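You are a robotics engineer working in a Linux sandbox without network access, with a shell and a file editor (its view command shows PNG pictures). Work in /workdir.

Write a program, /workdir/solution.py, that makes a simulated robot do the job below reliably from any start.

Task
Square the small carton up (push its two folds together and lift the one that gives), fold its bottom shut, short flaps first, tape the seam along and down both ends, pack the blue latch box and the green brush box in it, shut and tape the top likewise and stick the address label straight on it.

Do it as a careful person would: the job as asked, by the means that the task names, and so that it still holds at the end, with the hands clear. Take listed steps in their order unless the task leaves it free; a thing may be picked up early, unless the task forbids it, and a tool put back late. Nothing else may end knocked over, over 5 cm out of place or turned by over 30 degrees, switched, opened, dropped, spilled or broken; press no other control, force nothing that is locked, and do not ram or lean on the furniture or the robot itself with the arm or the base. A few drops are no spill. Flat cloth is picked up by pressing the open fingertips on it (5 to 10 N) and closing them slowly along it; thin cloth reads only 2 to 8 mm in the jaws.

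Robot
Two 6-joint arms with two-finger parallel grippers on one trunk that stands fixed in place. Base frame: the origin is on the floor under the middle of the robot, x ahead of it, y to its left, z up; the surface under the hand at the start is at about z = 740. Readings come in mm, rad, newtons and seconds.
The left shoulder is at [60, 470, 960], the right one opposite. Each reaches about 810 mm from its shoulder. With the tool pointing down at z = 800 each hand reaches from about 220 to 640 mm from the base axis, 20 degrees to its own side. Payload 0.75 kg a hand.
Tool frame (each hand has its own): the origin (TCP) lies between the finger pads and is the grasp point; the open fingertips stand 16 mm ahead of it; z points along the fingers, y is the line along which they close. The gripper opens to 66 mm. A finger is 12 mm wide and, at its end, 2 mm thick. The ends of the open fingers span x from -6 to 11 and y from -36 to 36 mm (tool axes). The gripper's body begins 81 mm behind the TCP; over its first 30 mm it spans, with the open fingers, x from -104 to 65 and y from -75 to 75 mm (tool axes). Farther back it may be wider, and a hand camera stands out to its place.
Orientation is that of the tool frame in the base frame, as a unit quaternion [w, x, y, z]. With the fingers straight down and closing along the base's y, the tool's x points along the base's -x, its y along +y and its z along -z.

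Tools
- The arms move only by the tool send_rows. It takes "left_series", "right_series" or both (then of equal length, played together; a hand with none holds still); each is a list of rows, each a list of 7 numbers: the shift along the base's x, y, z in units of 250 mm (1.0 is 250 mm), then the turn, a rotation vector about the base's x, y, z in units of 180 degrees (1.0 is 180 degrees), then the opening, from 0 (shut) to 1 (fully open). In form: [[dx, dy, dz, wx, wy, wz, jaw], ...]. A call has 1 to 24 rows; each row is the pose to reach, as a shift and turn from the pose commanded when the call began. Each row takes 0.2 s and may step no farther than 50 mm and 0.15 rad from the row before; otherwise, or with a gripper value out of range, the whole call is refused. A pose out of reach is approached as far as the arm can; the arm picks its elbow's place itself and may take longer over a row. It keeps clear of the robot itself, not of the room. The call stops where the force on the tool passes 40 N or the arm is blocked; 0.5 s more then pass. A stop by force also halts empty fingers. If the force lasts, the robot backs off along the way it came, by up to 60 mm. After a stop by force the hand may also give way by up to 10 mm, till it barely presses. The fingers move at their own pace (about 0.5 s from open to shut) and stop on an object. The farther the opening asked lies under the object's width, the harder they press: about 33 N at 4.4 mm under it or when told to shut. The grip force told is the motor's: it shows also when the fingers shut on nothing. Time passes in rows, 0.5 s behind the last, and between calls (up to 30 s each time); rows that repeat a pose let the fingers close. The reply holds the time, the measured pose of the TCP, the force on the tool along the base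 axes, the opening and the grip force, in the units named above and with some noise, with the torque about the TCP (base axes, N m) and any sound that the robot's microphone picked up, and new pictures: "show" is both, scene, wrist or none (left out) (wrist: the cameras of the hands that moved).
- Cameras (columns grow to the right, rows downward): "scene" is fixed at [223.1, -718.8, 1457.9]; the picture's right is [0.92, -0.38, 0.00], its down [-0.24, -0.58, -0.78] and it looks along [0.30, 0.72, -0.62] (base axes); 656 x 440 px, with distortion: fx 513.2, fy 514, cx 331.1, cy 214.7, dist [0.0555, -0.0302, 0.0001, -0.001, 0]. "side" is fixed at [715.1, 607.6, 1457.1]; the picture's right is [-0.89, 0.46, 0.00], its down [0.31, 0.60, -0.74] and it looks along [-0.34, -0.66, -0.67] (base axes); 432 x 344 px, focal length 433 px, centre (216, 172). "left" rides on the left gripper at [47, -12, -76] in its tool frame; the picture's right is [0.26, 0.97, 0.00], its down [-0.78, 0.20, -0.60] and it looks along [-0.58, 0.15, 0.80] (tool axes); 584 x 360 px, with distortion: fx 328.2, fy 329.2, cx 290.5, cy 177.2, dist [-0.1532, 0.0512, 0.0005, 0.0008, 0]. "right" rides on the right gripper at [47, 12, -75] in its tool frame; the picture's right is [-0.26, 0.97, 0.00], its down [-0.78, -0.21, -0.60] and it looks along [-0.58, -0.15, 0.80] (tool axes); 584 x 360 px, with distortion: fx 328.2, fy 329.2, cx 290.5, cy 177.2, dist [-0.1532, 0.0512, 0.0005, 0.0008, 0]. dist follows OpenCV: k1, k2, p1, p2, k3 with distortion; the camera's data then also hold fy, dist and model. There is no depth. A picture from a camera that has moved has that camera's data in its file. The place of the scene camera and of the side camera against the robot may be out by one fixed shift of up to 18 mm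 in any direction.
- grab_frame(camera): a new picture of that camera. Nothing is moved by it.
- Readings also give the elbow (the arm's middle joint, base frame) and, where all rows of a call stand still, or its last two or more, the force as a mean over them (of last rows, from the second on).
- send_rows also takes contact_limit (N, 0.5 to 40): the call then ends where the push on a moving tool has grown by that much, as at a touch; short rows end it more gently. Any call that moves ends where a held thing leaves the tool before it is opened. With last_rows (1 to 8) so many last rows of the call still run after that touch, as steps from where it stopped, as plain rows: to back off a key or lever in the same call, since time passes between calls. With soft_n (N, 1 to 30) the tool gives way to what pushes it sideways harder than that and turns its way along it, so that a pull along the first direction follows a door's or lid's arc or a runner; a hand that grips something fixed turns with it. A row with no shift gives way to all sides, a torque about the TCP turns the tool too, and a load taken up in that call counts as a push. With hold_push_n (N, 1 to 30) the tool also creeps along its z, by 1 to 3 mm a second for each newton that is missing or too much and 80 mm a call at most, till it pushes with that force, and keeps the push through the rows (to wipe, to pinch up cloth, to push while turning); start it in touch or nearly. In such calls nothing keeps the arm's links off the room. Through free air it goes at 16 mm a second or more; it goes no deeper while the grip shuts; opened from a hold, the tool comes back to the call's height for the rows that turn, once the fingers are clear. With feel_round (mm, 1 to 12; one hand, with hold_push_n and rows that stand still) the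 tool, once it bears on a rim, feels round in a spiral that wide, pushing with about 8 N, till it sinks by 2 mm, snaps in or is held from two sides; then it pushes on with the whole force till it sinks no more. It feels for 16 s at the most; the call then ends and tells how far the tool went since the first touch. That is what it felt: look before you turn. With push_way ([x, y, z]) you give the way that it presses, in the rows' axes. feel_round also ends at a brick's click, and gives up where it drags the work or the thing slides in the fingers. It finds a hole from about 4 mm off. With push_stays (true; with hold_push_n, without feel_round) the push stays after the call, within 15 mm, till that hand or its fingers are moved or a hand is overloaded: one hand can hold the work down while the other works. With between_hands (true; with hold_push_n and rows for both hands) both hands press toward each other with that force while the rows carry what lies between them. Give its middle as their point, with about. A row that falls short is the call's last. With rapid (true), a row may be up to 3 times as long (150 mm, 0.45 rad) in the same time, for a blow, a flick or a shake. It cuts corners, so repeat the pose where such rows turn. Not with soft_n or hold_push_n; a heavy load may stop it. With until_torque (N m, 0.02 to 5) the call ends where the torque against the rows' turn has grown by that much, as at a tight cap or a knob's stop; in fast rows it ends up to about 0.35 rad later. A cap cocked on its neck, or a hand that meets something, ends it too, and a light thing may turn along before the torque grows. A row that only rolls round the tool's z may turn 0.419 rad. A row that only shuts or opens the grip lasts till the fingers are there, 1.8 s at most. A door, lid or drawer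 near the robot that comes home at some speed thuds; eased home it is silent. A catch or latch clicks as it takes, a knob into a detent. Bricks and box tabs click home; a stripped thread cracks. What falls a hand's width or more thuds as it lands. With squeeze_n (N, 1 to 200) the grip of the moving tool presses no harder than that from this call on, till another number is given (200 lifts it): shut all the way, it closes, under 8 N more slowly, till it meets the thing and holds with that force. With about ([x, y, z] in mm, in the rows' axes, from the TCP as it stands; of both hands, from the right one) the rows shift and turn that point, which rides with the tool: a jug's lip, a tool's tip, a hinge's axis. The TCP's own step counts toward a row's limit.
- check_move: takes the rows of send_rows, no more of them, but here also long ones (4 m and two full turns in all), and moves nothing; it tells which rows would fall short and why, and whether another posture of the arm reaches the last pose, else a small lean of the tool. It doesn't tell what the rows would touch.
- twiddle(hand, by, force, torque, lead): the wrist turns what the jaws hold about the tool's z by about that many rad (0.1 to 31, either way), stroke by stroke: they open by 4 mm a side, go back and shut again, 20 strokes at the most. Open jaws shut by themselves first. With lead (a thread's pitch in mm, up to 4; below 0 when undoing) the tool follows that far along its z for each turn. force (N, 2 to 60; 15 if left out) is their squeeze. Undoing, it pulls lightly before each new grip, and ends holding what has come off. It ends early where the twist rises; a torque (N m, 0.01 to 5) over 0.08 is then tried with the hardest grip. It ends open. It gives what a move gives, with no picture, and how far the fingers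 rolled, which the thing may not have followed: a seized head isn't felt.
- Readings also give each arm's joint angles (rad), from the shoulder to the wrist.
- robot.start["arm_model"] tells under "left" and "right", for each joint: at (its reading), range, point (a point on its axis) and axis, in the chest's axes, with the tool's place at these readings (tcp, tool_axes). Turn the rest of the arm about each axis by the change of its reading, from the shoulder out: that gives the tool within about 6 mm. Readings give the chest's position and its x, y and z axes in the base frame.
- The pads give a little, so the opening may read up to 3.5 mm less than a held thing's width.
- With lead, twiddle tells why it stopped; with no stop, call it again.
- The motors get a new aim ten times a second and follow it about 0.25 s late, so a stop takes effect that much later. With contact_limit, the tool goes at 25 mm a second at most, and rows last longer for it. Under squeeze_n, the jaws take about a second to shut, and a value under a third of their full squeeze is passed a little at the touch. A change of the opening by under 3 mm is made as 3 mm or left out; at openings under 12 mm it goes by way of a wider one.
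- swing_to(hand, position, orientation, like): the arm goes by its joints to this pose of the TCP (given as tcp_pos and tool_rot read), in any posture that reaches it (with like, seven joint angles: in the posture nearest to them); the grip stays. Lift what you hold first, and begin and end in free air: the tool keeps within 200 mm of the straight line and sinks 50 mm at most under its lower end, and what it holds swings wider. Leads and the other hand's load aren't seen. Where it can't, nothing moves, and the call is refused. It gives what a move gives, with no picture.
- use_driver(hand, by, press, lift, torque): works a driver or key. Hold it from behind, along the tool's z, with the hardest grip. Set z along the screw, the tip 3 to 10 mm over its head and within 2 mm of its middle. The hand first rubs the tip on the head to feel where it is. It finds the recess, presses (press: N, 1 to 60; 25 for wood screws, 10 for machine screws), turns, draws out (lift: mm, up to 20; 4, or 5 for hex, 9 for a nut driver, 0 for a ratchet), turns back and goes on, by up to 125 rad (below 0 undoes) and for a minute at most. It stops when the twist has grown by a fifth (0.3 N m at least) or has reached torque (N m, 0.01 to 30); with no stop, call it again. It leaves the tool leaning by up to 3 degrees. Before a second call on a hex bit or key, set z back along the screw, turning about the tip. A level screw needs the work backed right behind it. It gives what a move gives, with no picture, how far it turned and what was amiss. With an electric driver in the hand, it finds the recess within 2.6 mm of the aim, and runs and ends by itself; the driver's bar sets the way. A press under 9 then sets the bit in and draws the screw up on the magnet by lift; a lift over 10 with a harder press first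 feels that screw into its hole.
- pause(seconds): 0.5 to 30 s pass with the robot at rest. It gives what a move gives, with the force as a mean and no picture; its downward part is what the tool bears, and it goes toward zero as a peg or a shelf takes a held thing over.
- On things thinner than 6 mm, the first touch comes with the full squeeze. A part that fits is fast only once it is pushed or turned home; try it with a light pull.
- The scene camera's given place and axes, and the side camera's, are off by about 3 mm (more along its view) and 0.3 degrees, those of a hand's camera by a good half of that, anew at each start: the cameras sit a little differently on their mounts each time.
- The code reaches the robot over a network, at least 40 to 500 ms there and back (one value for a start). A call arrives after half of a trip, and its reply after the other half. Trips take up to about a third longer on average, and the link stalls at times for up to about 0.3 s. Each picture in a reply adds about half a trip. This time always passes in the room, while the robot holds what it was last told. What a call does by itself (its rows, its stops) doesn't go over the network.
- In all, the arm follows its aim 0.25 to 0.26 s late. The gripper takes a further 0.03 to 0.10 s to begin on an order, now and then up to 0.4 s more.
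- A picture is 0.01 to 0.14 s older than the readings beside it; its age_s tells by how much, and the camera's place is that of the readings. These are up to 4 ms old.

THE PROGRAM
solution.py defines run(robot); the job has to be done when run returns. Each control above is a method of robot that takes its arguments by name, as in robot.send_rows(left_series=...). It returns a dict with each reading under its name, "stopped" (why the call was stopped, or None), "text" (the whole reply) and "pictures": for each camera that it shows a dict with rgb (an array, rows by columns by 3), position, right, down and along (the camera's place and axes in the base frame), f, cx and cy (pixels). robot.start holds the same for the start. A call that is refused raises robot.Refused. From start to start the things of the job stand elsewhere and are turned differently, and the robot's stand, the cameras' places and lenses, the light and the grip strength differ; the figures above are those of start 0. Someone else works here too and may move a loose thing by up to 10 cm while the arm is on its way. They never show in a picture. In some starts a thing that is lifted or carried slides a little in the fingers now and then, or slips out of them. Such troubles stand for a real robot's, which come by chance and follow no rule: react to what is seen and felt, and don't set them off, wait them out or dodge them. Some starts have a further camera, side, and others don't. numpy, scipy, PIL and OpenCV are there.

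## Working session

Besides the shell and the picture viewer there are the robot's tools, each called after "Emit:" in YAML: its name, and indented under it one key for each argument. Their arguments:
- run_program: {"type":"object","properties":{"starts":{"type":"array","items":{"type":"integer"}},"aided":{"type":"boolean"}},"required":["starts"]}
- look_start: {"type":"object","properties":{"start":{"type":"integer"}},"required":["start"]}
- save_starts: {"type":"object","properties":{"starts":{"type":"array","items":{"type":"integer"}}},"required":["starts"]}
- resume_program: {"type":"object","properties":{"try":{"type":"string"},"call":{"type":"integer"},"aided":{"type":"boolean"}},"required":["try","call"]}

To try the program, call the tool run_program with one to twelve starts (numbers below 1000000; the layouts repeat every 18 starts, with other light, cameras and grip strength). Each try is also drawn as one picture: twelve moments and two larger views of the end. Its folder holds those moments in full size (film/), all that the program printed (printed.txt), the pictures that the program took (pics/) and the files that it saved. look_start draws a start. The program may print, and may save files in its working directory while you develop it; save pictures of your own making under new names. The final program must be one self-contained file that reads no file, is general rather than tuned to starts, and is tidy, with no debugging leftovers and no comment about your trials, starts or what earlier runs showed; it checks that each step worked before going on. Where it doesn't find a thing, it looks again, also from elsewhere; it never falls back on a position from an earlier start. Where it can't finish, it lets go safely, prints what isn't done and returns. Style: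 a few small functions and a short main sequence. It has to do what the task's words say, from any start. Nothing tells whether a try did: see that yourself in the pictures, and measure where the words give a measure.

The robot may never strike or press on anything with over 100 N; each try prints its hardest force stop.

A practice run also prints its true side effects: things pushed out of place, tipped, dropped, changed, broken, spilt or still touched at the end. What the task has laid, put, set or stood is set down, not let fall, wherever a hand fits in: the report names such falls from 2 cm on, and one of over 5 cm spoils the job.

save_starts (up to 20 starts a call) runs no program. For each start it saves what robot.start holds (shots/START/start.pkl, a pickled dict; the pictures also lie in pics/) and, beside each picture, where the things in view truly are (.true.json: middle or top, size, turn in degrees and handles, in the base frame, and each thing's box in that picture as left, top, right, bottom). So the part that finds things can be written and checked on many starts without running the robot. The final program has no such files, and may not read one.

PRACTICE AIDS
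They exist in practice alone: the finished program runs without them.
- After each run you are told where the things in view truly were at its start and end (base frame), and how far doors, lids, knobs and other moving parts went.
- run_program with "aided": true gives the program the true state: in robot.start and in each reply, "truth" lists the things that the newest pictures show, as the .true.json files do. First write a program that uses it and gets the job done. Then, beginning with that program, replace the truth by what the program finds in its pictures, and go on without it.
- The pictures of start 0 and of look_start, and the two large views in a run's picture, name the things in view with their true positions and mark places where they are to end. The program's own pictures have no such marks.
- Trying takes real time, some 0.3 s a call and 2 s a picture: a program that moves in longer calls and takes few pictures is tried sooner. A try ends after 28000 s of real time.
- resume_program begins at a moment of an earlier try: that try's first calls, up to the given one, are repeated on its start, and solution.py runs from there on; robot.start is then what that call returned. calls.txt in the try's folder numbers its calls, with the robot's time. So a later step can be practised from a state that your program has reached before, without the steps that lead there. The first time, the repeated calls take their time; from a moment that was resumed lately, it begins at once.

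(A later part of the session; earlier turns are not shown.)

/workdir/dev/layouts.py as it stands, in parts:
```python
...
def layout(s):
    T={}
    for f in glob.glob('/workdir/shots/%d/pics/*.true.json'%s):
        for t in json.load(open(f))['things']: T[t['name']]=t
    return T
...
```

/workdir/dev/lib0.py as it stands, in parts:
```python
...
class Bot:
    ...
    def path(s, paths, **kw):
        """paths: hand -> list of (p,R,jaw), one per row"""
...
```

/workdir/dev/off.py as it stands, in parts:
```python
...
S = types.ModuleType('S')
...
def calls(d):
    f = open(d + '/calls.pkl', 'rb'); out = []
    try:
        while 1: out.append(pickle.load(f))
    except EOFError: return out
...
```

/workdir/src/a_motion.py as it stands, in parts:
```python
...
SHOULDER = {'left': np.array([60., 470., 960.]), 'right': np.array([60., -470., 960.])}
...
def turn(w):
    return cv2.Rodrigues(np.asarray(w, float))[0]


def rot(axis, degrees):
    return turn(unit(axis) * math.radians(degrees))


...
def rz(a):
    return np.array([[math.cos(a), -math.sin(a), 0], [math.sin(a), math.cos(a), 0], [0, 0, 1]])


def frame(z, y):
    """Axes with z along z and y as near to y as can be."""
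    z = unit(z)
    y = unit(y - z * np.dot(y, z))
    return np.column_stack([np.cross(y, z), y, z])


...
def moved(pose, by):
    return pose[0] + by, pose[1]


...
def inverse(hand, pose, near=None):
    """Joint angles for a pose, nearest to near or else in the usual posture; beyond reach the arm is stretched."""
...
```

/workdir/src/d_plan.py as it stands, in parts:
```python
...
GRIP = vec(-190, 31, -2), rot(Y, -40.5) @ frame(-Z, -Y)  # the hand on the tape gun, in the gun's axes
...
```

```bash
cd /workdir && python3 dev/gunlog.py 48 13 204 245 | sed 's/\. / /g; s/\.\]/]/g'; echo; python3 dev/gunlog.py 48 13 408 450| sed 's/\. / /g; s/\.\]/]/g'
```

```text
#204 take_gun     roller(-474 -158 -152) pitch   0.0 axle yaw  -0.0 tilt  90.0 | in grip rot[-0 -0  0] tcp[-200   26   -3] F[-1  1 -2] g65.7 
#205 grip         roller(-475 -157 -152) pitch  -0.0 axle yaw   0.0 tilt  90.0 | in grip rot[0 0 2] tcp[-201   29   -3] F[-2  0  0] g21.8 
#206 take_gun     roller(-476 -160  -88) pitch  -0.3 axle yaw   0.9 tilt  89.0 | in grip rot[-1  0  1] tcp[-201   30   -4] F[-1  0 -6] g21.8 
#207 take_gun     roller(-392 -142    8) pitch  77.7 axle yaw  -3.1 tilt  46.0 | in grip rot[-2 -0  1] tcp[-199   32   -9] F[ 5 -5 -9] g21.8 
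#208 take_gun     roller(-141 -182   35) pitch 128.4 axle yaw  41.7 tilt  42.0 | in grip rot[1 1 1] tcp[-191   41   -1] F[  5  -8 -11] g21.8 
#209 take_gun     roller(-184   7  -28) pitch  85.2 axle yaw   2.9 tilt  -2.0 | in grip rot[2 1 1] tcp[-193   37    6] F[-2  3 -3] g21.8 
#215 start_tape   roller(-157   1  -55) pitch 107.5 axle yaw   2.4 tilt  -0.1 | in grip rot[1 0 1] tcp[-194   37    6] F[ 3 -5 -7] g21.8 
#216 trim         roller(-153   1  -58) pitch 108.4 axle yaw  -0.7 tilt  -0.8 | in grip rot[-2  0  1] tcp[-194   37    5] F[-2  4 -3] g21.8 
#217 trim         roller(-148   2  -59) pitch 109.3 axle yaw   1.6 tilt  -0.1 | in grip rot[1 1 1] tcp[-194   37    6] F[ 2 -4 -7] g21.8 
#218 start_tape   roller(-126   3  -63) pitch 108.0 axle yaw   2.6 tilt  -0.2 | in grip rot[2 1 6] tcp[-195   37    6] F[-6 -1 -5] g22.4 
#220 start_tape   roller(-125   2  -18) pitch 108.0 axle yaw   0.3 tilt  -0.9 | in grip rot[-1  1  6] tcp[-195   37    5] F[-8  4 -4] g22.8 : rip, rip
#221 start_tape   roller( -83   3   10) pitch  99.0 axle yaw   0.0 tilt  -1.2 | in grip rot[-1  1  2] tcp[-197   38    5] F[-1  1 -4] g21.8 
#222 start_tape   roller( -76   1   10) pitch  98.6 axle yaw  -0.4 tilt  -1.4 | in grip rot[-2  1  0] tcp[-196   38    5] F[-1 -1  6] g21.8 : rip
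#223 start_tape   roller( -42   1   10) pitch  99.9 axle yaw  -0.4 tilt  -1.6 | in grip rot[-1  1  0] tcp[-197   37    4] F[-0  1  3] g21.8 : rip
#230 draw_tape    roller(  29   9   10) pitch  90.9 axle yaw   2.1 tilt  -2.0 | in grip rot[ 1  1 -0] tcp[-196   39    4] F[-1  1  5] g21.8 : rip, rip
#231 draw_tape    roller(  67  -0    9) pitch  47.0 axle yaw  -0.6 tilt   0.0 | in grip rot[-1  1  5] tcp[-193   41    1] F[-2 -1  2] g22.1 : rip, rip
#232 draw_tape    roller(  97  -0    9) pitch  29.3 axle yaw   0.2 tilt  -1.0 | in grip rot[0 1 3] tcp[-192   39    0] F[-4 -3 -4] g21.8 : rip
#233 draw_tape    roller( 101   1   10) pitch  27.4 axle yaw  -0.8 tilt   0.0 | in grip rot[-0  1  4] tcp[-193   40   -0] F[11  8  6] g21.8 : rip
#234 draw_tape    roller( 108   1   11) pitch  27.4 axle yaw  -0.8 tilt   0.0 | in grip rot[-0  1  4] tcp[-192   39    0] F[ 1 -0 -1] g21.8 
#235 draw_tape    roller( 125  -3   -9) pitch  31.2 axle yaw  -0.2 tilt   0.1 | in grip rot[-0  1  2] tcp[-193   39    0] F[10  8 -2] g21.8 
#236 draw_tape    roller( 126  -3  -29) pitch  30.6 axle yaw  -0.5 tilt  -0.0 | in grip rot[-1  1 -0] tcp[-193   39   -0] F[10  5 -2] g21.8 : rip
#237 draw_tape    roller( 126  -5  -30) pitch  32.1 axle yaw   2.0 tilt  -1.0 | in grip rot[ 1 -0 -5] tcp[-194   38    0] F[-4 -8 -8] g23.1 
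#238 draw_tape    roller( 125  -6  -59) pitch  31.4 axle yaw   2.2 tilt  -0.0 | in grip rot[ 1 -0 -6] tcp[-194   38    0] F[16  8 -4] g23.1 : rip
#239 cut_tape     roller( 125  -4  -48) pitch  37.2 axle yaw   1.9 tilt   0.0 | in grip rot[ 1 -0 -6] tcp[-195   38    1] F[-2 -4 -8] g23.1 
#240 cut_tape     roller( 125  -3  -49) pitch  48.5 axle yaw   2.0 tilt  -0.0 | in grip rot[ 1 -0 -6] tcp[-196   39    1] F[ 6  3 -4] g23.1 
#241 cut_tape     roller( 128  -4  -49) pitch  56.0 axle yaw   1.2 tilt   1.0 | in grip rot[ 0 -0 -6] tcp[-196   39    2] F[ 2  1 -6] g23.1 : snap
#242 cut_tape     roller( 177  -2  -46) pitch  59.5 axle yaw   1.0 tilt  -0.0 | in grip rot[-0 -0 -5] tcp[-197   39    0] F[ 1  1 -4] g23.1 
#245 put_gun_back roller(-165  -0   55) pitch  89.6 axle yaw  -0.7 tilt  -1.0 | in grip rot[-2  1 -2] tcp[-197   37    6] F[-0  1 -4] g21.8 

#408 take_gun     roller(-481 -145  -78) pitch  -0.0 axle yaw   0.0 tilt  90.0 | in grip rot[0 1 0] tcp[-196   25   -2] F[-1  1  0] g66.0 
#409 grip         roller(-482 -144  -78) pitch  -0.0 axle yaw   0.0 tilt  90.0 | in grip rot[0 1 1] tcp[-197   29   -2] F[-0 -0 -0] g21.8 
#410 take_gun     roller(-483 -147  -17) pitch   0.8 axle yaw   0.5 tilt  89.0 | in grip rot[-0  2  1] tcp[-197   30   -2] F[ 1 -0 -5] g21.8 
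#411 take_gun     roller(-398 -137   74) pitch  78.6 axle yaw  -2.3 tilt  45.0 | in grip rot[-3  1  1] tcp[-195   32   -8] F[ 6 -6 -7] g21.8 
#412 take_gun     roller(-154 -174   53) pitch 126.5 axle yaw  44.9 tilt  40.0 | in grip rot[3 3 2] tcp[-188   41    1] F[ 4 -8 -8] g21.8 
#413 take_gun     roller(-181   6  -21) pitch  85.7 axle yaw   1.3 tilt  -3.0 | in grip rot[-2  2  1] tcp[-190   36    7] F[-0  2 -6] g21.8 
#419 start_tape   roller(-158   1  -51) pitch 107.6 axle yaw   1.5 tilt  -2.0 | in grip rot[-1  2  1] tcp[-190   36    7] F[ 3 -4 -5] g21.8 
#420 trim         roller(-154   2  -54) pitch 108.4 axle yaw   1.8 tilt  -1.9 | in grip rot[-1  2  1] tcp[-191   37    7] F[-1  0 -4] g21.8 
#421 trim         roller(-152   5  -53) pitch 108.9 axle yaw   3.1 tilt  -2.0 | in grip rot[0 2 1] tcp[-190   36    7] F[-3  3 -3] g21.8 
#422 trim         roller(-150   1  -53) pitch 109.4 axle yaw   2.1 tilt  -1.9 | in grip rot[-1  2  1] tcp[-190   37    7] F[-2  3 -3] g21.8 
#423 start_tape   roller(-127  -2  -58) pitch 108.9 axle yaw   0.8 tilt  -1.8 | in grip rot[-2  1  6] tcp[-191   37    6] F[-6 -0 -5] g22.4 : rip
#425 start_tape   roller(-127  -0  -16) pitch 107.6 axle yaw   1.5 tilt  -2.0 | in grip rot[-1  2  7] tcp[-191   37    7] F[-6  1 -5] g22.8 : snap, rip, rip
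#426 start_tape   roller( -85   5   12) pitch  98.6 axle yaw   3.8 tilt  -1.9 | in grip rot[1 3 2] tcp[-192   37    6] F[-1  2 -3] g21.8 
#427 start_tape   roller( -80   2   10) pitch  97.7 axle yaw   3.4 tilt  -1.9 | in grip rot[1 2 1] tcp[-192   37    6] F[-1 -0  3] g21.8 : rip
#428 start_tape   roller( -43   2   10) pitch  99.9 axle yaw   2.2 tilt  -2.1 | in grip rot[-1  2  0] tcp[-192   37    5] F[ 1 -1  1] g21.8 : rip
#435 draw_tape    roller(  28   4    9) pitch  90.5 axle yaw  -1.0 tilt  -2.0 | in grip rot[-4  2  1] tcp[-193   38    4] F[-1  2  4] g21.8 : rip, rip
#436 draw_tape    roller(  69   4   11) pitch  47.0 axle yaw   0.4 tilt  -1.0 | in grip rot[-0  2  5] tcp[-190   39    2] F[-3 -1  1] g22.1 : rip, rip
#437 draw_tape    roller(  97   5   10) pitch  27.9 axle yaw   0.5 tilt  -1.0 | in grip rot[0 2 4] tcp[-190   39    1] F[-8 -5 -2] g22.1 : rip, rip
#438 draw_tape    roller( 105   4   10) pitch  27.4 axle yaw   0.1 tilt  -0.0 | in grip rot[-1  2  4] tcp[-189   39    1] F[10  6  2] g22.1 
#439 draw_tape    roller( 112   4   10) pitch  27.4 axle yaw   0.5 tilt  -1.0 | in grip rot[0 2 4] tcp[-189   39    1] F[11  8  2] g21.8 
#440 draw_tape    roller( 127   4   -6) pitch  31.3 axle yaw   0.5 tilt  -1.0 | in grip rot[-0  2  1] tcp[-190   39    1] F[ 1  0 -4] g21.8 
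#441 draw_tape    roller( 125   3  -30) pitch  29.3 axle yaw   0.5 tilt  -1.0 | in grip rot[0 2 1] tcp[-190   39    1] F[-8 -9 -5] g21.8 
#442 draw_tape    roller( 125   4  -38) pitch  30.6 axle yaw  -1.4 tilt   1.0 | in grip rot[-2  3 -5] tcp[-191   37    2] F[21 10 -5] g22.8 : rip
#443 draw_tape    roller( 126   6  -55) pitch  30.6 axle yaw  -0.7 tilt   0.1 | in grip rot[-1  3 -5] tcp[-191   37    1] F[13  6 -3] g22.8 : rip, snap, rip
#444 cut_tape     roller( 125   4  -53) pitch  35.4 axle yaw  -0.4 tilt   0.0 | in grip rot[-1  3 -5] tcp[-191   38    1] F[16  9 -5] g22.8 : snap, rip
#445 cut_tape     roller( 125   4  -50) pitch  47.8 axle yaw  -0.7 tilt  -0.0 | in grip rot[-2  3 -5] tcp[-192   37    2] F[-3 -5 -7] g22.8 : snap, rip
#446 cut_tape     roller( 174   8  -49) pitch  51.7 axle yaw  -0.9 tilt  -1.0 | in grip rot[-2  3 -5] tcp[-192   38    1] F[-5 -4 -5] g22.8 : snap
#449 put_gun_back roller( 142  -7  -86) pitch  46.8 axle yaw   0.7 tilt   3.0 | in grip rot[-0  3  1] tcp[-193   38    2] F[-9 -8 -3] g21.8 
#450 put_gun_back roller(  98 -121   -1) pitch  89.5 axle yaw  21.5 tilt  31.0 | in grip rot[-1  3  1] tcp[-188   35    5] F[-1  1 -8] g21.8 
```

```bash
cd /workdir && grep -n "gun off\|grip\|lift" runs/030_start13/log.txt | cut -c1-170 | head -30; ls runs/048_start8/film runs/048_start17/film; ls runs/048_start8/pics | tail -22 | grep png | tr '\n' ' '; cat > tmp/t1.py <<'E'
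import sys; sys.path.insert(0,'dev')
from off import *
for s,N in ((13,206),(8,191),(17,195)):
  C=calls('runs/048_start%d'%s)
  for i,(n,k,r,x) in enumerate(C):
    if x and x['n']==N: print(s,r['right_gripper_force'],r['right_finger_gap'],r['right_wrist_torque'],r['right_contact_force'],[ t for t in r.get('truth',[]) if 'gun' in t['name']])
E
python3 tmp/t1.py
```

```text
1:#89 grip 207s R(423 -502 753) e(0 0 -1) F(2 -1 1) g21 
2:   gun off [0.3 1.6 0.5] skew -0.0 gamma +0.6 T[ -8. 296. -21.]
3:#90 lift 209s R(423 -501 814) e(0 1 0) F(0 1 -4) g21 
4:   gun off [ 0.5  2.1 -0.8] skew +0.1 gamma +0.6 T[-162.  404.  -61.]
6:   gun off [-1.5  2.3 -1.5] skew -0.6 gamma +0.2 T[-100.  -52.  -57.]
8:   gun off [ 2.2 -4.5  1.3] skew +6.5 gamma +0.5 T[ 50.  21. -63.]
12:   gun off [ 3.2 -4.2  1.5] skew +6.1 gamma -0.5 T[100. 100. 566.]
14:   gun off [ 3.1 -5.7  1.1] skew +6.3 gamma -1.0 T[ 87. 122. 580.]
16:   gun off [ 3.5 -6.1  2.2] skew +6.9 gamma -1.6 T[ -28. -189.  598.]
18:   gun off [  4.2 -10.3   1.1] skew +6.5 gamma -7.2 T[ -98. -145. 1317.]
runs/048_start17/film:
00_0s.png
01_25s.png
02_63s.png
03_86s.png
04_121s.png
05_184s.png
06_251s.png
07_318s.png
08_371s.png
09_460s.png
10_606s.png
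11_671s.png

runs/048_start8/film:
00_0s.png
01_25s.png
02_53s.png
03_90s.png
04_124s.png
05_189s.png
06_235s.png
07_287s.png
08_338s.png
09_424s.png
10_527s.png
11_566s.png
192_right.png 204_left.png 205_right.png 206_scene.png 215_right.png 254_scene.png 267_right.png 271_right.png 273_right.png 275_right.png 276_scene.png 13 33.2 21.8 [-0.01, 0.13, 0.03] [1.0, -0.8, -5.8] [{'name': 'yellow tape gun', 'centre': [459.0, -480.0, 831.0], 'size': [307.0, 125.0, 58.0], 'yaw': 11.0, 'tilt': 1, 'foot_top_z': [800.0, 862.0], 'handles': [[370.0, -514.0, 831.0]]}]
8 32.7 21.8 [0.04, 0.52, 0.01] [-1.1, 0.8, -5.1] [{'name': 'yellow tape gun', 'centre': [487.0, -466.0, 821.0], 'size': [307.0, 125.0, 58.0], 'yaw': -11.0, 'tilt': 10, 'foot_top_z': [765.0, 878.0], 'handles': [[394.0, -466.0, 838.0]]}]
17 23.1 21.7 [-0.29, 0.25, -0.12] [-2.2, 0.8, -4.5] [{'name': 'yellow tape gun', 'centre': [520.0, -515.0, 819.0], 'size': [307.0, 125.0, 58.0], 'yaw': 21.0, 'tilt': 14, 'foot_top_z': [754.0, 884.0], 'handles': [[442.0, -564.0, 842.0]]}]
```

```bash
cd /workdir && cat > tmp/t1.py <<'E'
import sys; sys.path.insert(0,'dev')
from off import *
from scipy.spatial.transform import Rotation
np.set_printoptions(precision=3)
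C=calls('runs/048_start13'); last=None
for i,(n,k,r,x) in enumerate(C):
    if x and 441<=x['n']<=451 and n=='send_rows':
        rows=len(list(k.values())[0]); print(x['n'],list(k),rows,'overhead %.2f'%(r['time_s']-last-.2*rows-.5), r['right_joint angles'], r['right_wrist_torque'], r['right_contact_force'])
        if x['n']==449:
            pr=C[i-1][2]; w,*v=pr['right_tool_rot']; R=Rotation.from_quat([*v,w]).as_matrix(); p=np.array(pr['right_tcp_pos'])
            for row in np.array(k['right_series'])[:7]: print('    ',S.inverse('right',(p+250*row[:3],S.turn(row[3:6]*np.pi)@R)))
    last=r.get('time_s',last)
print(C[0][2]['arm_model']['right'])
E
python3 tmp/t1.py; grep -h STOP runs/04[5-8]*/log.txt | cut -c1-100 | sort | uniq -c | sort -rn | head -20
```

```text
441 ['right_series'] 10 overhead 0.60 [1.681, 1.086, 0.0, 0.606, -1.206, 1.529, 0.553] [0.5, 0.51, 0.18] [-0.4, -11.9, -4.9]
442 ['right_series'] 4 overhead 0.60 [1.681, 1.11, 0.0, 0.602, -1.241, 1.548, 0.513] [0.75, 0.91, -0.11] [-8.1, 21.6, -5.0]
443 ['right_series'] 8 overhead 0.50 [1.679, 1.154, 0.0, 0.572, -1.246, 1.548, 0.529] [0.53, 0.6, -0.09] [-5.2, 13.8, -2.9]
444 ['right_series'] 8 overhead 0.40 [1.662, 1.014, 0.0, 0.764, -1.197, 1.48, 0.634] [0.38, 0.51, -0.16] [-4.7, 18.1, -4.9]
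445 ['right_series'] 9 overhead 0.50 [1.606, 0.775, 0.0, 1.051, -1.107, 1.323, 0.799] [0.6, 0.46, 0.28] [-1.7, -6.0, -7.0]
446 ['right_series'] 11 overhead 0.40 [1.642, 0.867, 0.0, 0.834, -1.058, 1.375, 0.757] [0.22, 0.24, 0.08] [0.9, -5.9, -4.6]
447 ['left_series'] 5 overhead 0.40 [1.642, 0.867, 0.0, 0.833, -1.058, 1.377, 0.757] [0.26, 0.24, 0.05] [0.6, -5.1, -4.8]
448 ['left_series'] 7 overhead 0.40 [1.642, 0.867, 0.0, 0.833, -1.058, 1.377, 0.756] [0.26, 0.23, 0.05] [0.3, -3.2, -3.6]
449 ['right_series'] 24 overhead -3.70 [1.611, 0.859, 0.0, 0.956, -0.995, 1.309, 0.798] [0.29, 0.35, 0.11] [1.0, -11.9, -3.3]
     [ 1.619  0.746  0.943 -1.025  1.322  0.795]
     [ 1.597  0.66   1.014 -0.99   1.276  0.813]
     [ 1.573  0.581  1.07  -0.95   1.234  0.819]
     [ 1.547  0.509  1.113 -0.906  1.197  0.811]
     [ 1.519  0.442  1.143 -0.857  1.163  0.799]
     [ 1.489  0.381  1.163 -0.802  1.134  0.781]
     [ 1.447  0.313  1.268 -0.792  1.068  0.795]
450 ['right_series'] 19 overhead 0.50 [0.775, 0.12, 0.0, 1.607, -0.176, 1.124, 0.016] [0.38, -0.11, -0.02] [1.3, 0.5, -8.3]
451 ['right_series'] 19 overhead 0.50 [0.276, 0.12, 0.0, 1.463, -0.052, 1.494, 0.942] [0.06, -0.37, 0.02] [9.2, 3.1, -1.4]
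{'at': [0.90652, 0.29095, 0.0, 1.2973, 0.0007, 1.56504, 0.90635], 'range': [[-3.05433, 3.05433], [-1.81514, 1.22173], [0.0, 0.0], [0.03491, 3.10669], [-3.05433, 3.05433], [-1.8326, 2.19911], [-3.05433, 3.05433]], 'point': [[60.0, -470.0, -48.1], [60.0, -470.0, 0.0], [60.0, -470.0, 0.0], [148.2, -357.3, 270.3], [271.5, -199.9, 266.8], [333.1, -121.1, 265.1], [332.3, -122.0, 160.3]], 'axis': [[0.0, 0.0, 1.0], [-0.7874, 0.6164, 0.0], [0.0, 0.0, 0.0], [-0.7874, 0.6164, 0.0], [0.6163, 0.7873, -0.0175], [-0.7874, 0.6164, 0.0007], [-0.0078, -0.0088, -0.9999]], 'slides': [False, False, False, False, False, False, False], 'tcp': [331.6, -122.9, 65.3], 'tool_axes': [[-1.0, 0.0005, 0.007], [0.0004, 1.0, -0.0088], [-0.007, -0.0088, -0.9999]]}
      1   #91 STOP row 1 (left hand): the force on the tool passed its limit at 40 N (the readings
      1   #449 STOP row 4 (right hand): the force on the tool passed its limit at 40 N (the reading
      1   #378 STOP row 2 (left hand): the held thing left the tool; the commanded pose is now the 
      1   #369 STOP row 2 (right hand): the held thing left the tool; the commanded pose is now the
      1   #258 STOP row 5 (right hand): the held thing left the tool; the commanded pose is now the
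      1   #171 STOP row 2 (left hand): the held thing left the tool; the commanded pose is now the 
      1   #170 STOP row 2 (left hand): the held thing left the tool; the commanded pose is now the 
      1   #166 STOP row 2 (right hand): the held thing left the tool; the commanded pose is now the
      1   #162 STOP row 1 (right hand): the held thing left the tool; the commanded pose is now the
      1   #161 STOP row 2 (right hand): the held thing left the tool; the commanded pose is now the
      1   #156 STOP row 2 (left hand): the held thing left the tool; the commanded pose is now the 
      1   #151 STOP row 17 (right hand): the force on the tool passed its limit at 42 N (the readin
      1   #150 STOP row 17 (right hand): the force on the tool passed its limit at 43 N (the readin
      1   #147 STOP row 2 (right hand): the held thing left the tool; the commanded pose is now the
      1   #118 STOP row 4 (left hand): the force on the tool passed its limit at 40 N (the readings
```

```bash
cd /workdir && ls runs/048_start13/pics | grep png | awk -F_ '$1>250' | tr '\n' ' '; python3 - <<'E'
import cv2, numpy as np, glob
d='/workdir/runs/048_start13/pics/'
fs=[f for f in sorted(glob.glob(d+'*.png')) if int(f.split('/')[-1][:3])>270 and 'scene' not in f][:16]
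ims=[]
for f in fs:
    im=np.uint8(255*(cv2.imread(f)/255)**.7); cv2.putText(im,f.split('/')[-1],(5,25),0,.8,(0,255,255),2); ims.append(cv2.resize(im,None,fx=.62,fy=.62,interpolation=cv2.INTER_AREA))
while len(ims)%4: ims.append(0*ims[0])
cv2.imwrite('/workdir/tmp/a.png',np.vstack([np.hstack(ims[i:i+4]) for i in range(0,len(ims),4)]))
E
```

```text
295_left.png 296_right.png 297_scene.png 313_left.png 314_right.png 323_left.png 324_right.png 325_scene.png 341_left.png 342_right.png 343_scene.png 347_left.png 358_left.png 359_scene.png 365_left.png 368_left.png 371_left.png 383_left.png 384_scene.png 397_scene.png 427_left.png 428_right.png 441_left.png 442_right.png 443_scene.png 451_right.png 510_left.png 511_right.png 512_scene.png 518_left.png 557_scene.png 
```

View /workdir/tmp/a.png

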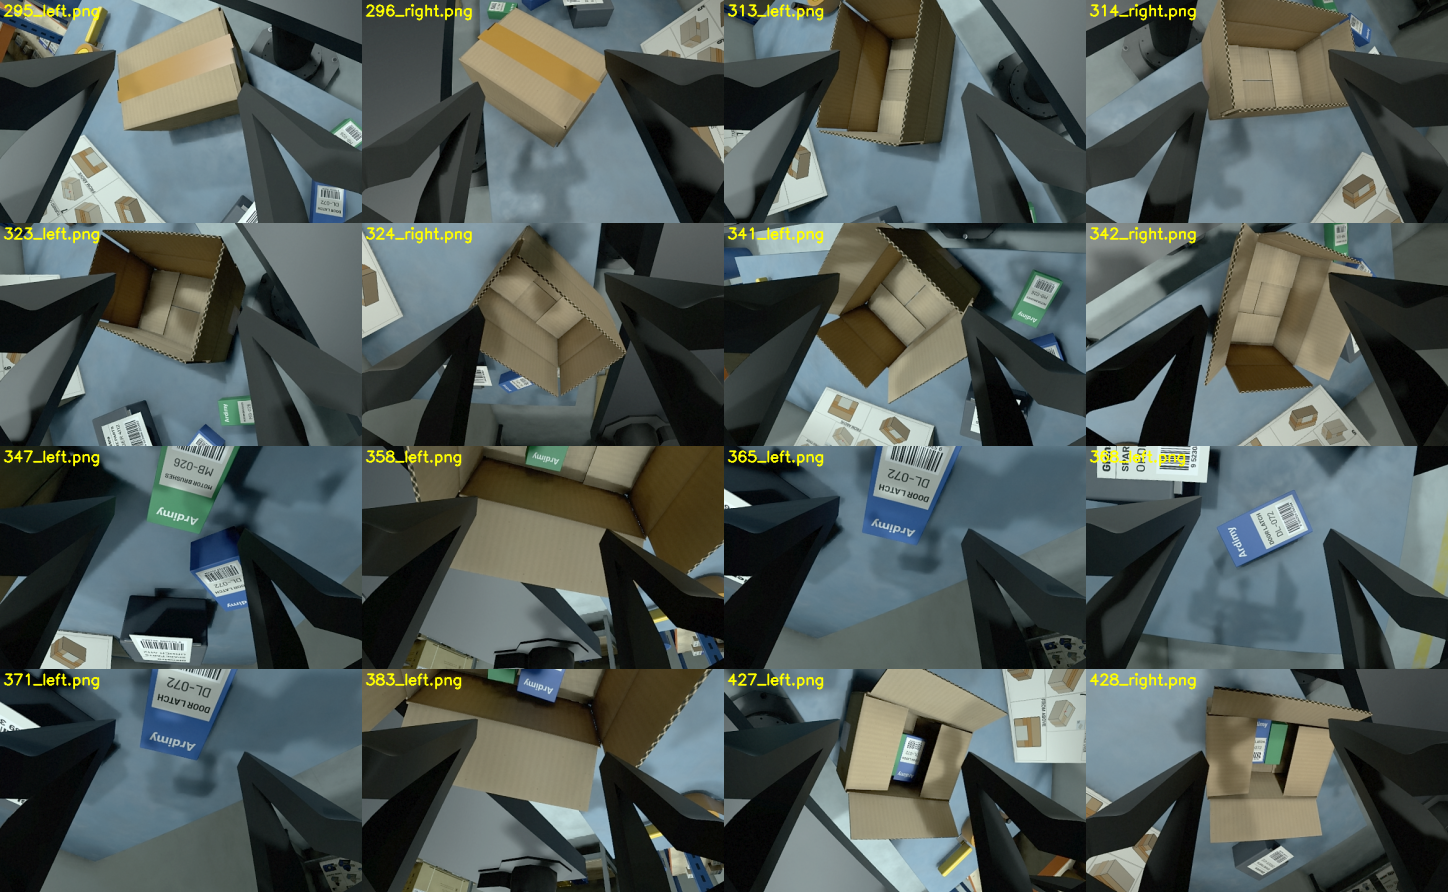

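```bash
cd /workdir
cat dev/layouts.py | head -40; cat dev/fake.py; cat dev/all.sh; grep "== mark" runs/048_start*/log.txt | cut -c1-80
```

```text
import json,glob,numpy as np,cv2,pickle
def layout(s):
    T={}
    for f in glob.glob('/workdir/shots/%d/pics/*.true.json'%s):
        for t in json.load(open(f))['things']: T[t['name']]=t
    return T
if __name__=='__main__':
    ims=[]
    for s in range(18):
        T=layout(s); im=np.full((330,460,3),255,np.uint8); k=0.36
        px=lambda x,y:(int(200-y*k),int(325-x*k))
        def rect(c,sz,yaw,col,off=(0,0)):
            a=np.radians(yaw); R=np.array([[np.cos(a),-np.sin(a)],[np.sin(a),np.cos(a)]])
            P=[np.array(c[:2])+R@(np.array([i*sz[0]/2,j*sz[1]/2])+off) for i,j in((1,1),(1,-1),(-1,-1),(-1,1))]
            cv2.polylines(im,[np.array([px(*p) for p in P])],True,col,2)
        for y in(470,-470): cv2.circle(im,px(60,y),5,(0,0,0),-1); cv2.circle(im,px(60,y),int(600*k),(200,200,200),1)
        cv2.line(im,px(170,600),px(170,-800),(120,120,120),1); cv2.line(im,px(0,0),px(900,0),(220,220,220),1)
        o='%2d'%s
        for n,col in(('small carton',(40,120,190)),('blue latch box',(255,0,0)),('green brush box',(0,160,0)),('label feeder',(0,0,0)),('yellow tape gun',(0,200,230)),('carton leaflet',(150,0,150))):
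            if n not in T: o+=' | %s -'%n[:5]; continue
            t=T[n]; o+=' | %s %d %d %d'%(n[:5],*t['centre'][:2],t['yaw'])
            if n=='small carton': rect(t['centre'],(370,254),t['yaw'],col,(75,0))
            else: rect(t['centre'],t['size'],t['yaw'],col)
        cv2.putText(im,str(s),(5,20),0,0.7,(0,0,0),2); ims.append(im); print(o)
    cv2.imwrite('/workdir/tmp/a.png',cv2.resize(np.vstack([np.hstack(ims[i:i+6]) for i in(0,6,12)]),None,fx=.72,fy=.72,interpolation=cv2.INTER_AREA))
"""A perfect robot for dry runs."""
import sys, os, pickle, importlib.util, numpy as np
from scipy.spatial.transform import Rotation
sys.path.insert(0, '/workdir/dev'); os.chdir('/workdir/tmp')
from layouts import layout
spec = importlib.util.spec_from_file_location('sol', '/workdir/solution.py'); S = importlib.util.module_from_spec(spec); spec.loader.exec_module(S); S.DRY = True
import traceback; JOBLINE = open('/workdir/solution.py').read().split('def carry_box')[0].count('\n')
def links(h, q):
    s = -S.SIDE[h]; e = S.SHOULDER[h] + S.rz(s * q[0]) @ S.ry(q[1]) @ S.vec(60, 0, 300); p, R = S.forward(h, q); w = p - 200 * R[:, 2]
    return np.linspace(e, w, 8)
class Fake:
    class Refused(Exception): pass
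    def __init__(s, n, truth=None, verbose=False):
        s.start = pickle.load(open('/workdir/shots/%d/start.pkl' % n, 'rb')); s.t = s.n = 0; s.verbose = verbose; s.W = {}; s.tag = ''; s.extra = None
        s.truth = list((truth or layout(n)).values()); s.told, s.q, s.jaw = {}, {}, {}
        for h in S.HANDS:
            a = S.Arm(h, s.start); s.told[h], s.q[h], s.jaw[h] = a.told, a.q - S.droop(h, a.q), 1.
        s.start = dict(s.start, truth=s.truth)
    def reply(s):
        r = dict(time_s=s.t, stopped=None, text='', pictures={}, truth=s.truth)
        for h in S.HANDS:
            q = s.q[h] + S.droop(h, s.q[h]); p, R = S.forward(h, q); x, y, z, w = Rotation.from_matrix(R).as_quat()
            r.update({h + '_tcp_pos': list(p), h + '_tool_rot': [w, x, y, z], h + '_joint angles': list(np.insert(q, 2, 0)), h + '_finger_gap': 66 * s.jaw[h], h + '_contact_force': [0, 0, 0], h + '_wrist_torque': [0, 0, 0]})
        return r
    def warn(s, key, v):
        if v > 0: key = s.tag + ':' + [f.name + str(f.lineno) for f in traceback.extract_stack() if 'solution' in f.filename and f.lineno > JOBLINE and f.name not in ('f', 'g', 'roll', '<lambda>')][-1] + ':' + key; s.W[key] = max(s.W.get(key, 0), round(float(v)))
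    def send_rows(s, left_series=None, right_series=None, **k):
        s.n += 1; ser = {h: r for h, r in (('left', left_series), ('right', right_series)) if r}; base = dict(s.told)
        n = len(next(iter(ser.values()))); assert n <= 24
        for i in range(n):
            for h, rows in ser.items():
                r = np.array(rows[i]); p, R = base[h][0] + 250 * r[:3], S.turn(r[3:6] * np.pi) @ base[h][1]; assert 0 <= r[6] <= 1
                assert np.linalg.norm(p - s.told[h][0]) <= 50.01 and np.linalg.norm(S.rotvec(R @ s.told[h][1].T)) <= .1501
                q = S.inverse(h, (p, R), s.q[h]); s.warn(h[0] + 'jump', np.degrees(np.abs(q - s.q[h]).max()) - 28)
                s.told[h], s.q[h], s.jaw[h] = (p, R), q, r[6]
                s.warn(h[0] + 'reach', np.linalg.norm(p - S.HAND * R[:, 2] - S.SHOULDER[h]) - 601)
                for j in range(6): s.warn('%sq%d' % (h[0], j + 1), np.degrees(max(S.LOW[j] - q[j], q[j] - S.HIGH[j])) + 1)
                s.warn(h[0] + 'sing', 8 - np.degrees(q[4]))
            P = {h: S.hull(S.forward(h, s.q[h] + S.droop(h, s.q[h])), 66 * s.jaw[h]) for h in S.HANDS}; L = {h: links(h, s.q[h]) for h in S.HANDS}
            D = lambda a, b: np.linalg.norm(a[:, None] - b[None], axis=2).min()
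            s.warn('hands', 18 - D(P['left'], P['right'])); s.warn('links', 50 - min(D(P['left'], L['right']), D(L['left'], P['right']), D(L['left'], L['right']) - 30))
            for h in ser: s.warn(h[0] + 'plinth', 8 - S.PLINTH.distance(P[h])); s.warn(h[0] + 'table', 748 - P[h][16:, 2].min())
            if s.extra: s.extra(s, P, ser)
        s.t += .2 * n + .9
        if s.verbose: print('#%d' % s.n, s.tag, *['%s%s' % (h[0], np.degrees(s.q[h]).round().astype(int)) for h in ser])
        return s.reply()
    def grab_frame(s, camera): s.n += 1; return dict(text='', pictures={}, truth=s.truth)
    def pause(s, seconds): s.n += 1; s.t += seconds; return s.reply()
from scene import scene
S.check = lambda *a: None; S.snap = lambda b, h: None; S.match = S.recognise = lambda v, g: (g, True); S.agreement = lambda *a: (1, 999)
Fake.heard = 'heard: rip, snap'
_reply = Fake.reply
Fake.reply = lambda s: dict(_reply(s), text='heard: rip' + (', snap' if s.n % 3 == 0 else ''))
def extra(s, P, ser):
    b = S.B0
    for h in ser:
        pose = S.forward(h, s.q[h] + S.droop(h, s.q[h])); L = pose[0] + b.arm[h].load @ pose[1].T; pts = np.vstack([P[h], L])
        for k, t in b.things.items():
            if k in ('carton', 'plinth', 'label') or k == 'tape gun' and s.tag in ('6', '12') or k == 'feeder' and s.tag == '13' and b.arm[h].pose[0][2] < 850 and t.distance(b.arm[h].pose[0]) < 40: continue
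            s.warn(h[0] + ' ' + k, 5 - t.distance(pts if k not in ('blue box', 'green box', 'tape gun') or s.tag not in {'blue box': ('1', '10'), 'green box': ('1', '9'), 'tape gun': ('6', '12')}[k] else np.vstack([P[h][16:], L])))
if __name__ == '__main__':
    spy = S.spy
    for n in map(int, sys.argv[1].split(',')):
        f = Fake(n, verbose=len(sys.argv) > 2); f.extra = extra
        S.JOB = (('find', lambda b: (scene(S, b, n), b.home(*S.HANDS))),) + S.JOB[1:]; S.RESUME = None
        S.HOLD=3; S.run(f); S.spy = lambda: None; b = S.B0
        print(n, '%d s, %d calls' % (f.t, f.n), 'W', b.work.place, 'P', b.packing.place[:2], ' '.join('%s=%d' % kv for kv in f.W.items()))
cd /workdir; timeout 560 python3 dev/fake.py $1 > tmp/d1.txt 2>&1 & timeout 560 python3 dev/fake.py $2 > tmp/d2.txt 2>&1; wait; cat tmp/d1.txt tmp/d2.txt
runs/048_start13/log.txt:== mark 1 call 57 make room
runs/048_start13/log.txt:== mark 2 call 74 square the carton up
runs/048_start13/log.txt:== mark 3 call 118 stand it on its head
runs/048_start13/log.txt:== mark 4 call 134 open the bottom out
runs/048_start13/log.txt:== mark 5 call 150 fold the bottom shut
runs/048_start13/log.txt:== mark 6 call 193 tape the bottom
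runs/048_start13/log.txt:== mark 7 call 257 turn the carton over
runs/048_start13/log.txt:== mark 8 call 284 open the top out
runs/048_start13/log.txt:== mark 9 call 302 pack the green box
runs/048_start13/log.txt:== mark 10 call 318 pack the blue box
runs/048_start13/log.txt:== mark 11 call 342 fold the top shut
runs/048_start13/log.txt:== mark 12 call 399 tape the top
runs/048_start13/log.txt:== mark 13 call 465 stick the label on
runs/048_start13/log.txt:== mark 14 call 509 end
runs/048_start17/log.txt:== mark 1 call 56 make room
runs/048_start17/log.txt:== mark 2 call 74 square the carton up
runs/048_start17/log.txt:== mark 3 call 107 stand it on its head
runs/048_start17/log.txt:== mark 4 call 125 open the bottom out
runs/048_start17/log.txt:== mark 5 call 142 fold the bottom shut
runs/048_start17/log.txt:== mark 6 call 186 tape the bottom
runs/048_start8/log.txt:== mark 1 call 55 make room
runs/048_start8/log.txt:== mark 2 call 71 square the carton up
runs/048_start8/log.txt:== mark 3 call 102 stand it on its head
runs/048_start8/log.txt:== mark 4 call 118 open the bottom out
runs/048_start8/log.txt:== mark 5 call 135 fold the bottom shut
runs/048_start8/log.txt:== mark 6 call 175 tape the bottom
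```

```bash
cd /workdir && python3 dev/layouts.py; cat dev/scene.py; cat > tmp/t1.py <<'E'
import sys; sys.path.insert(0,'dev')
from off import *
from layouts import layout
for s in range(18):
    t=layout(s)['yellow tape gun']; G=S.rz(np.radians(t['yaw'])); o=np.array(t['centre'])-G@[-141.5,50.5,0]
    out=[]
    for L in (40.5,30,20,10):
        pose=(o+G@S.GRIP[0], G@S.rot(S.Y,-L)@S.frame(-S.Z,-S.Y))
        out.append('%d:%s/%d r%d'%(L,np.degrees(S.inverse('right',pose))[3:].round().astype(int),np.degrees(S.inverse('right',S.moved(pose,130*S.Z)))[4],np.linalg.norm(pose[0]-200*pose[1][:,2]-S.SHOULDER['right'])))
    print(s,t['yaw'],*out)
E
python3 tmp/t1.py
```

```text
 0 | small 287 16 -87 | blue  537 102 -81 | green 317 254 -62 | label - | yello - | carto -
 1 | small 438 -84 -119 | blue  360 152 55 | green 539 93 82 | label 509 237 -72 | yello - | carto -
 2 | small 437 -281 -90 | blue  279 -82 -36 | green 351 115 119 | label 559 -30 -59 | yello - | carto -
 3 | small 392 -154 -72 | blue  308 186 28 | green 290 360 -15 | label 495 246 -83 | yello - | carto 703 -119 -95
 4 | small 553 -235 -115 | blue  407 -3 99 | green 372 112 62 | label 588 135 -95 | yello - | carto -
 5 | small 435 -81 -98 | blue  351 107 63 | green 364 261 37 | label - | yello - | carto -
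 6 | small 375 -117 -64 | blue  442 82 -79 | green 310 111 170 | label 607 150 -83 | yello - | carto -
 7 | small 344 -228 -85 | blue  321 -30 138 | green 317 107 147 | label 472 67 -103 | yello 404 -572 28 | carto -
 8 | small 467 -36 -80 | blue  465 303 170 | green 332 185 129 | label 662 165 -85 | yello - | carto -
 9 | small - | blue  340 -35 -87 | green 430 59 145 | label 603 126 -65 | yello - | carto -
10 | small 513 -249 -102 | blue  389 -13 -90 | green 334 149 -67 | label 558 37 -120 | yello 584 -654 -11 | carto 767 -304 -105
11 | small 425 -144 -80 | blue  419 52 96 | green 424 195 -162 | label 629 215 -104 | yello - | carto -
12 | small 417 -164 -89 | blue  308 44 72 | green 350 192 -92 | label - | yello - | carto -
13 | small 445 -55 -90 | blue  562 100 -76 | green 321 248 -106 | label 576 220 -90 | yello - | carto -
14 | small 407 -192 -63 | blue  315 27 -166 | green 440 23 -16 | label - | yello 520 -548 21 | carto -
15 | small 445 -55 -90 | blue  333 174 91 | green 441 223 -109 | label 576 220 -90 | yello - | carto -
16 | small 359 -152 -93 | blue  374 44 -78 | green 449 236 169 | label 572 130 -80 | yello 506 -504 11 | carto -
17 | small 400 -125 -77 | blue  422 107 121 | green 515 225 -126 | label 654 64 -127 | yello - | carto -
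import glob,pickle,numpy as np,cv2
from layouts import layout
EDGE={6:(244,368),8:(244,464),11:(240,468),15:(244,464),0:(188,468),1:(240,476),2:(188,220),3:(176,472),4:(296,320),5:(240,480),7:(176,316),9:(244,380),10:(240,268),13:(240,468),14:(246,316),17:(290,424)}
def truths(n):
    L=layout(n%18)
    for d in glob.glob('/workdir/runs/04[45]_start%d'%(n%18)):
        f=open(d+'/calls.pkl','rb')
        try:
            while 1:
                for t in pickle.load(f)[2].get('truth',[]): L.setdefault(t['name'],t)
        except EOFError: pass
    return L
def scene(S,b,n):
    L=truths(n); b.front,b.edge=EDGE.get(n,(245,420)); g=lambda k:np.r_[L[k]['centre'][:2],L[k]['yaw']]; N=lambda *a:S.note(b,S.made(*a))
    N(S.LYING,g('small carton'),[2])
    for k,name in((S.BLUE,'blue latch box'),(S.GREEN,'green brush box'),(S.LABEL,'address label')): N(k,g(name)+(0,0,90))
    x=g('yellow tape gun') if 'yellow tape gun' in L else np.array([470,-510,10.]); N(S.GUN,np.r_[S.placed(S.vec(141.5,-50.5,0),*x)[:2],x[2]])
    N(S.LEAFLET,g('carton leaflet') if 'carton leaflet' in L else np.array([820 if n==4 else 760,-200,-90.]))
def draw(S,b,n,old,pts):
    im=np.full((380,600,3),255,np.uint8); px=lambda p:(int(250-p[1]*.5),int(430-p[0]*.5))
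    cv2.rectangle(im,px((b.front,b.edge)),px((900,-900)),(240,225,210),-1)
    for p in pts: cv2.circle(im,px(p),1,(0,0,255) if p[2]<790 else (180,180,255),-1)
    for T,w in((old,1),(b.things,2)):
        for k,t in T.items(): cv2.polylines(im,[cv2.convexHull(np.array([px(p) for p in t.points()]))],True,{'blue box':(255,0,0),'green box':(0,160,0),'carton':(40,120,190)}.get(k,(60,60,60)),w)
    cv2.putText(im,str(n),(5,20),0,.7,(0,0,0),2); return imTraceback (most recent call last):
  File "/workdir/tmp/t1.py", line 5, in <module>
    t=layout(s)['yellow tape gun']; G=S.rz(np.radians(t['yaw'])); o=np.array(t['centre'])-G@[-141.5,50.5,0]
      ~~~~~~~~~^^^^^^^^^^^^^^^^^^^
KeyError: 'yellow tape gun'
```

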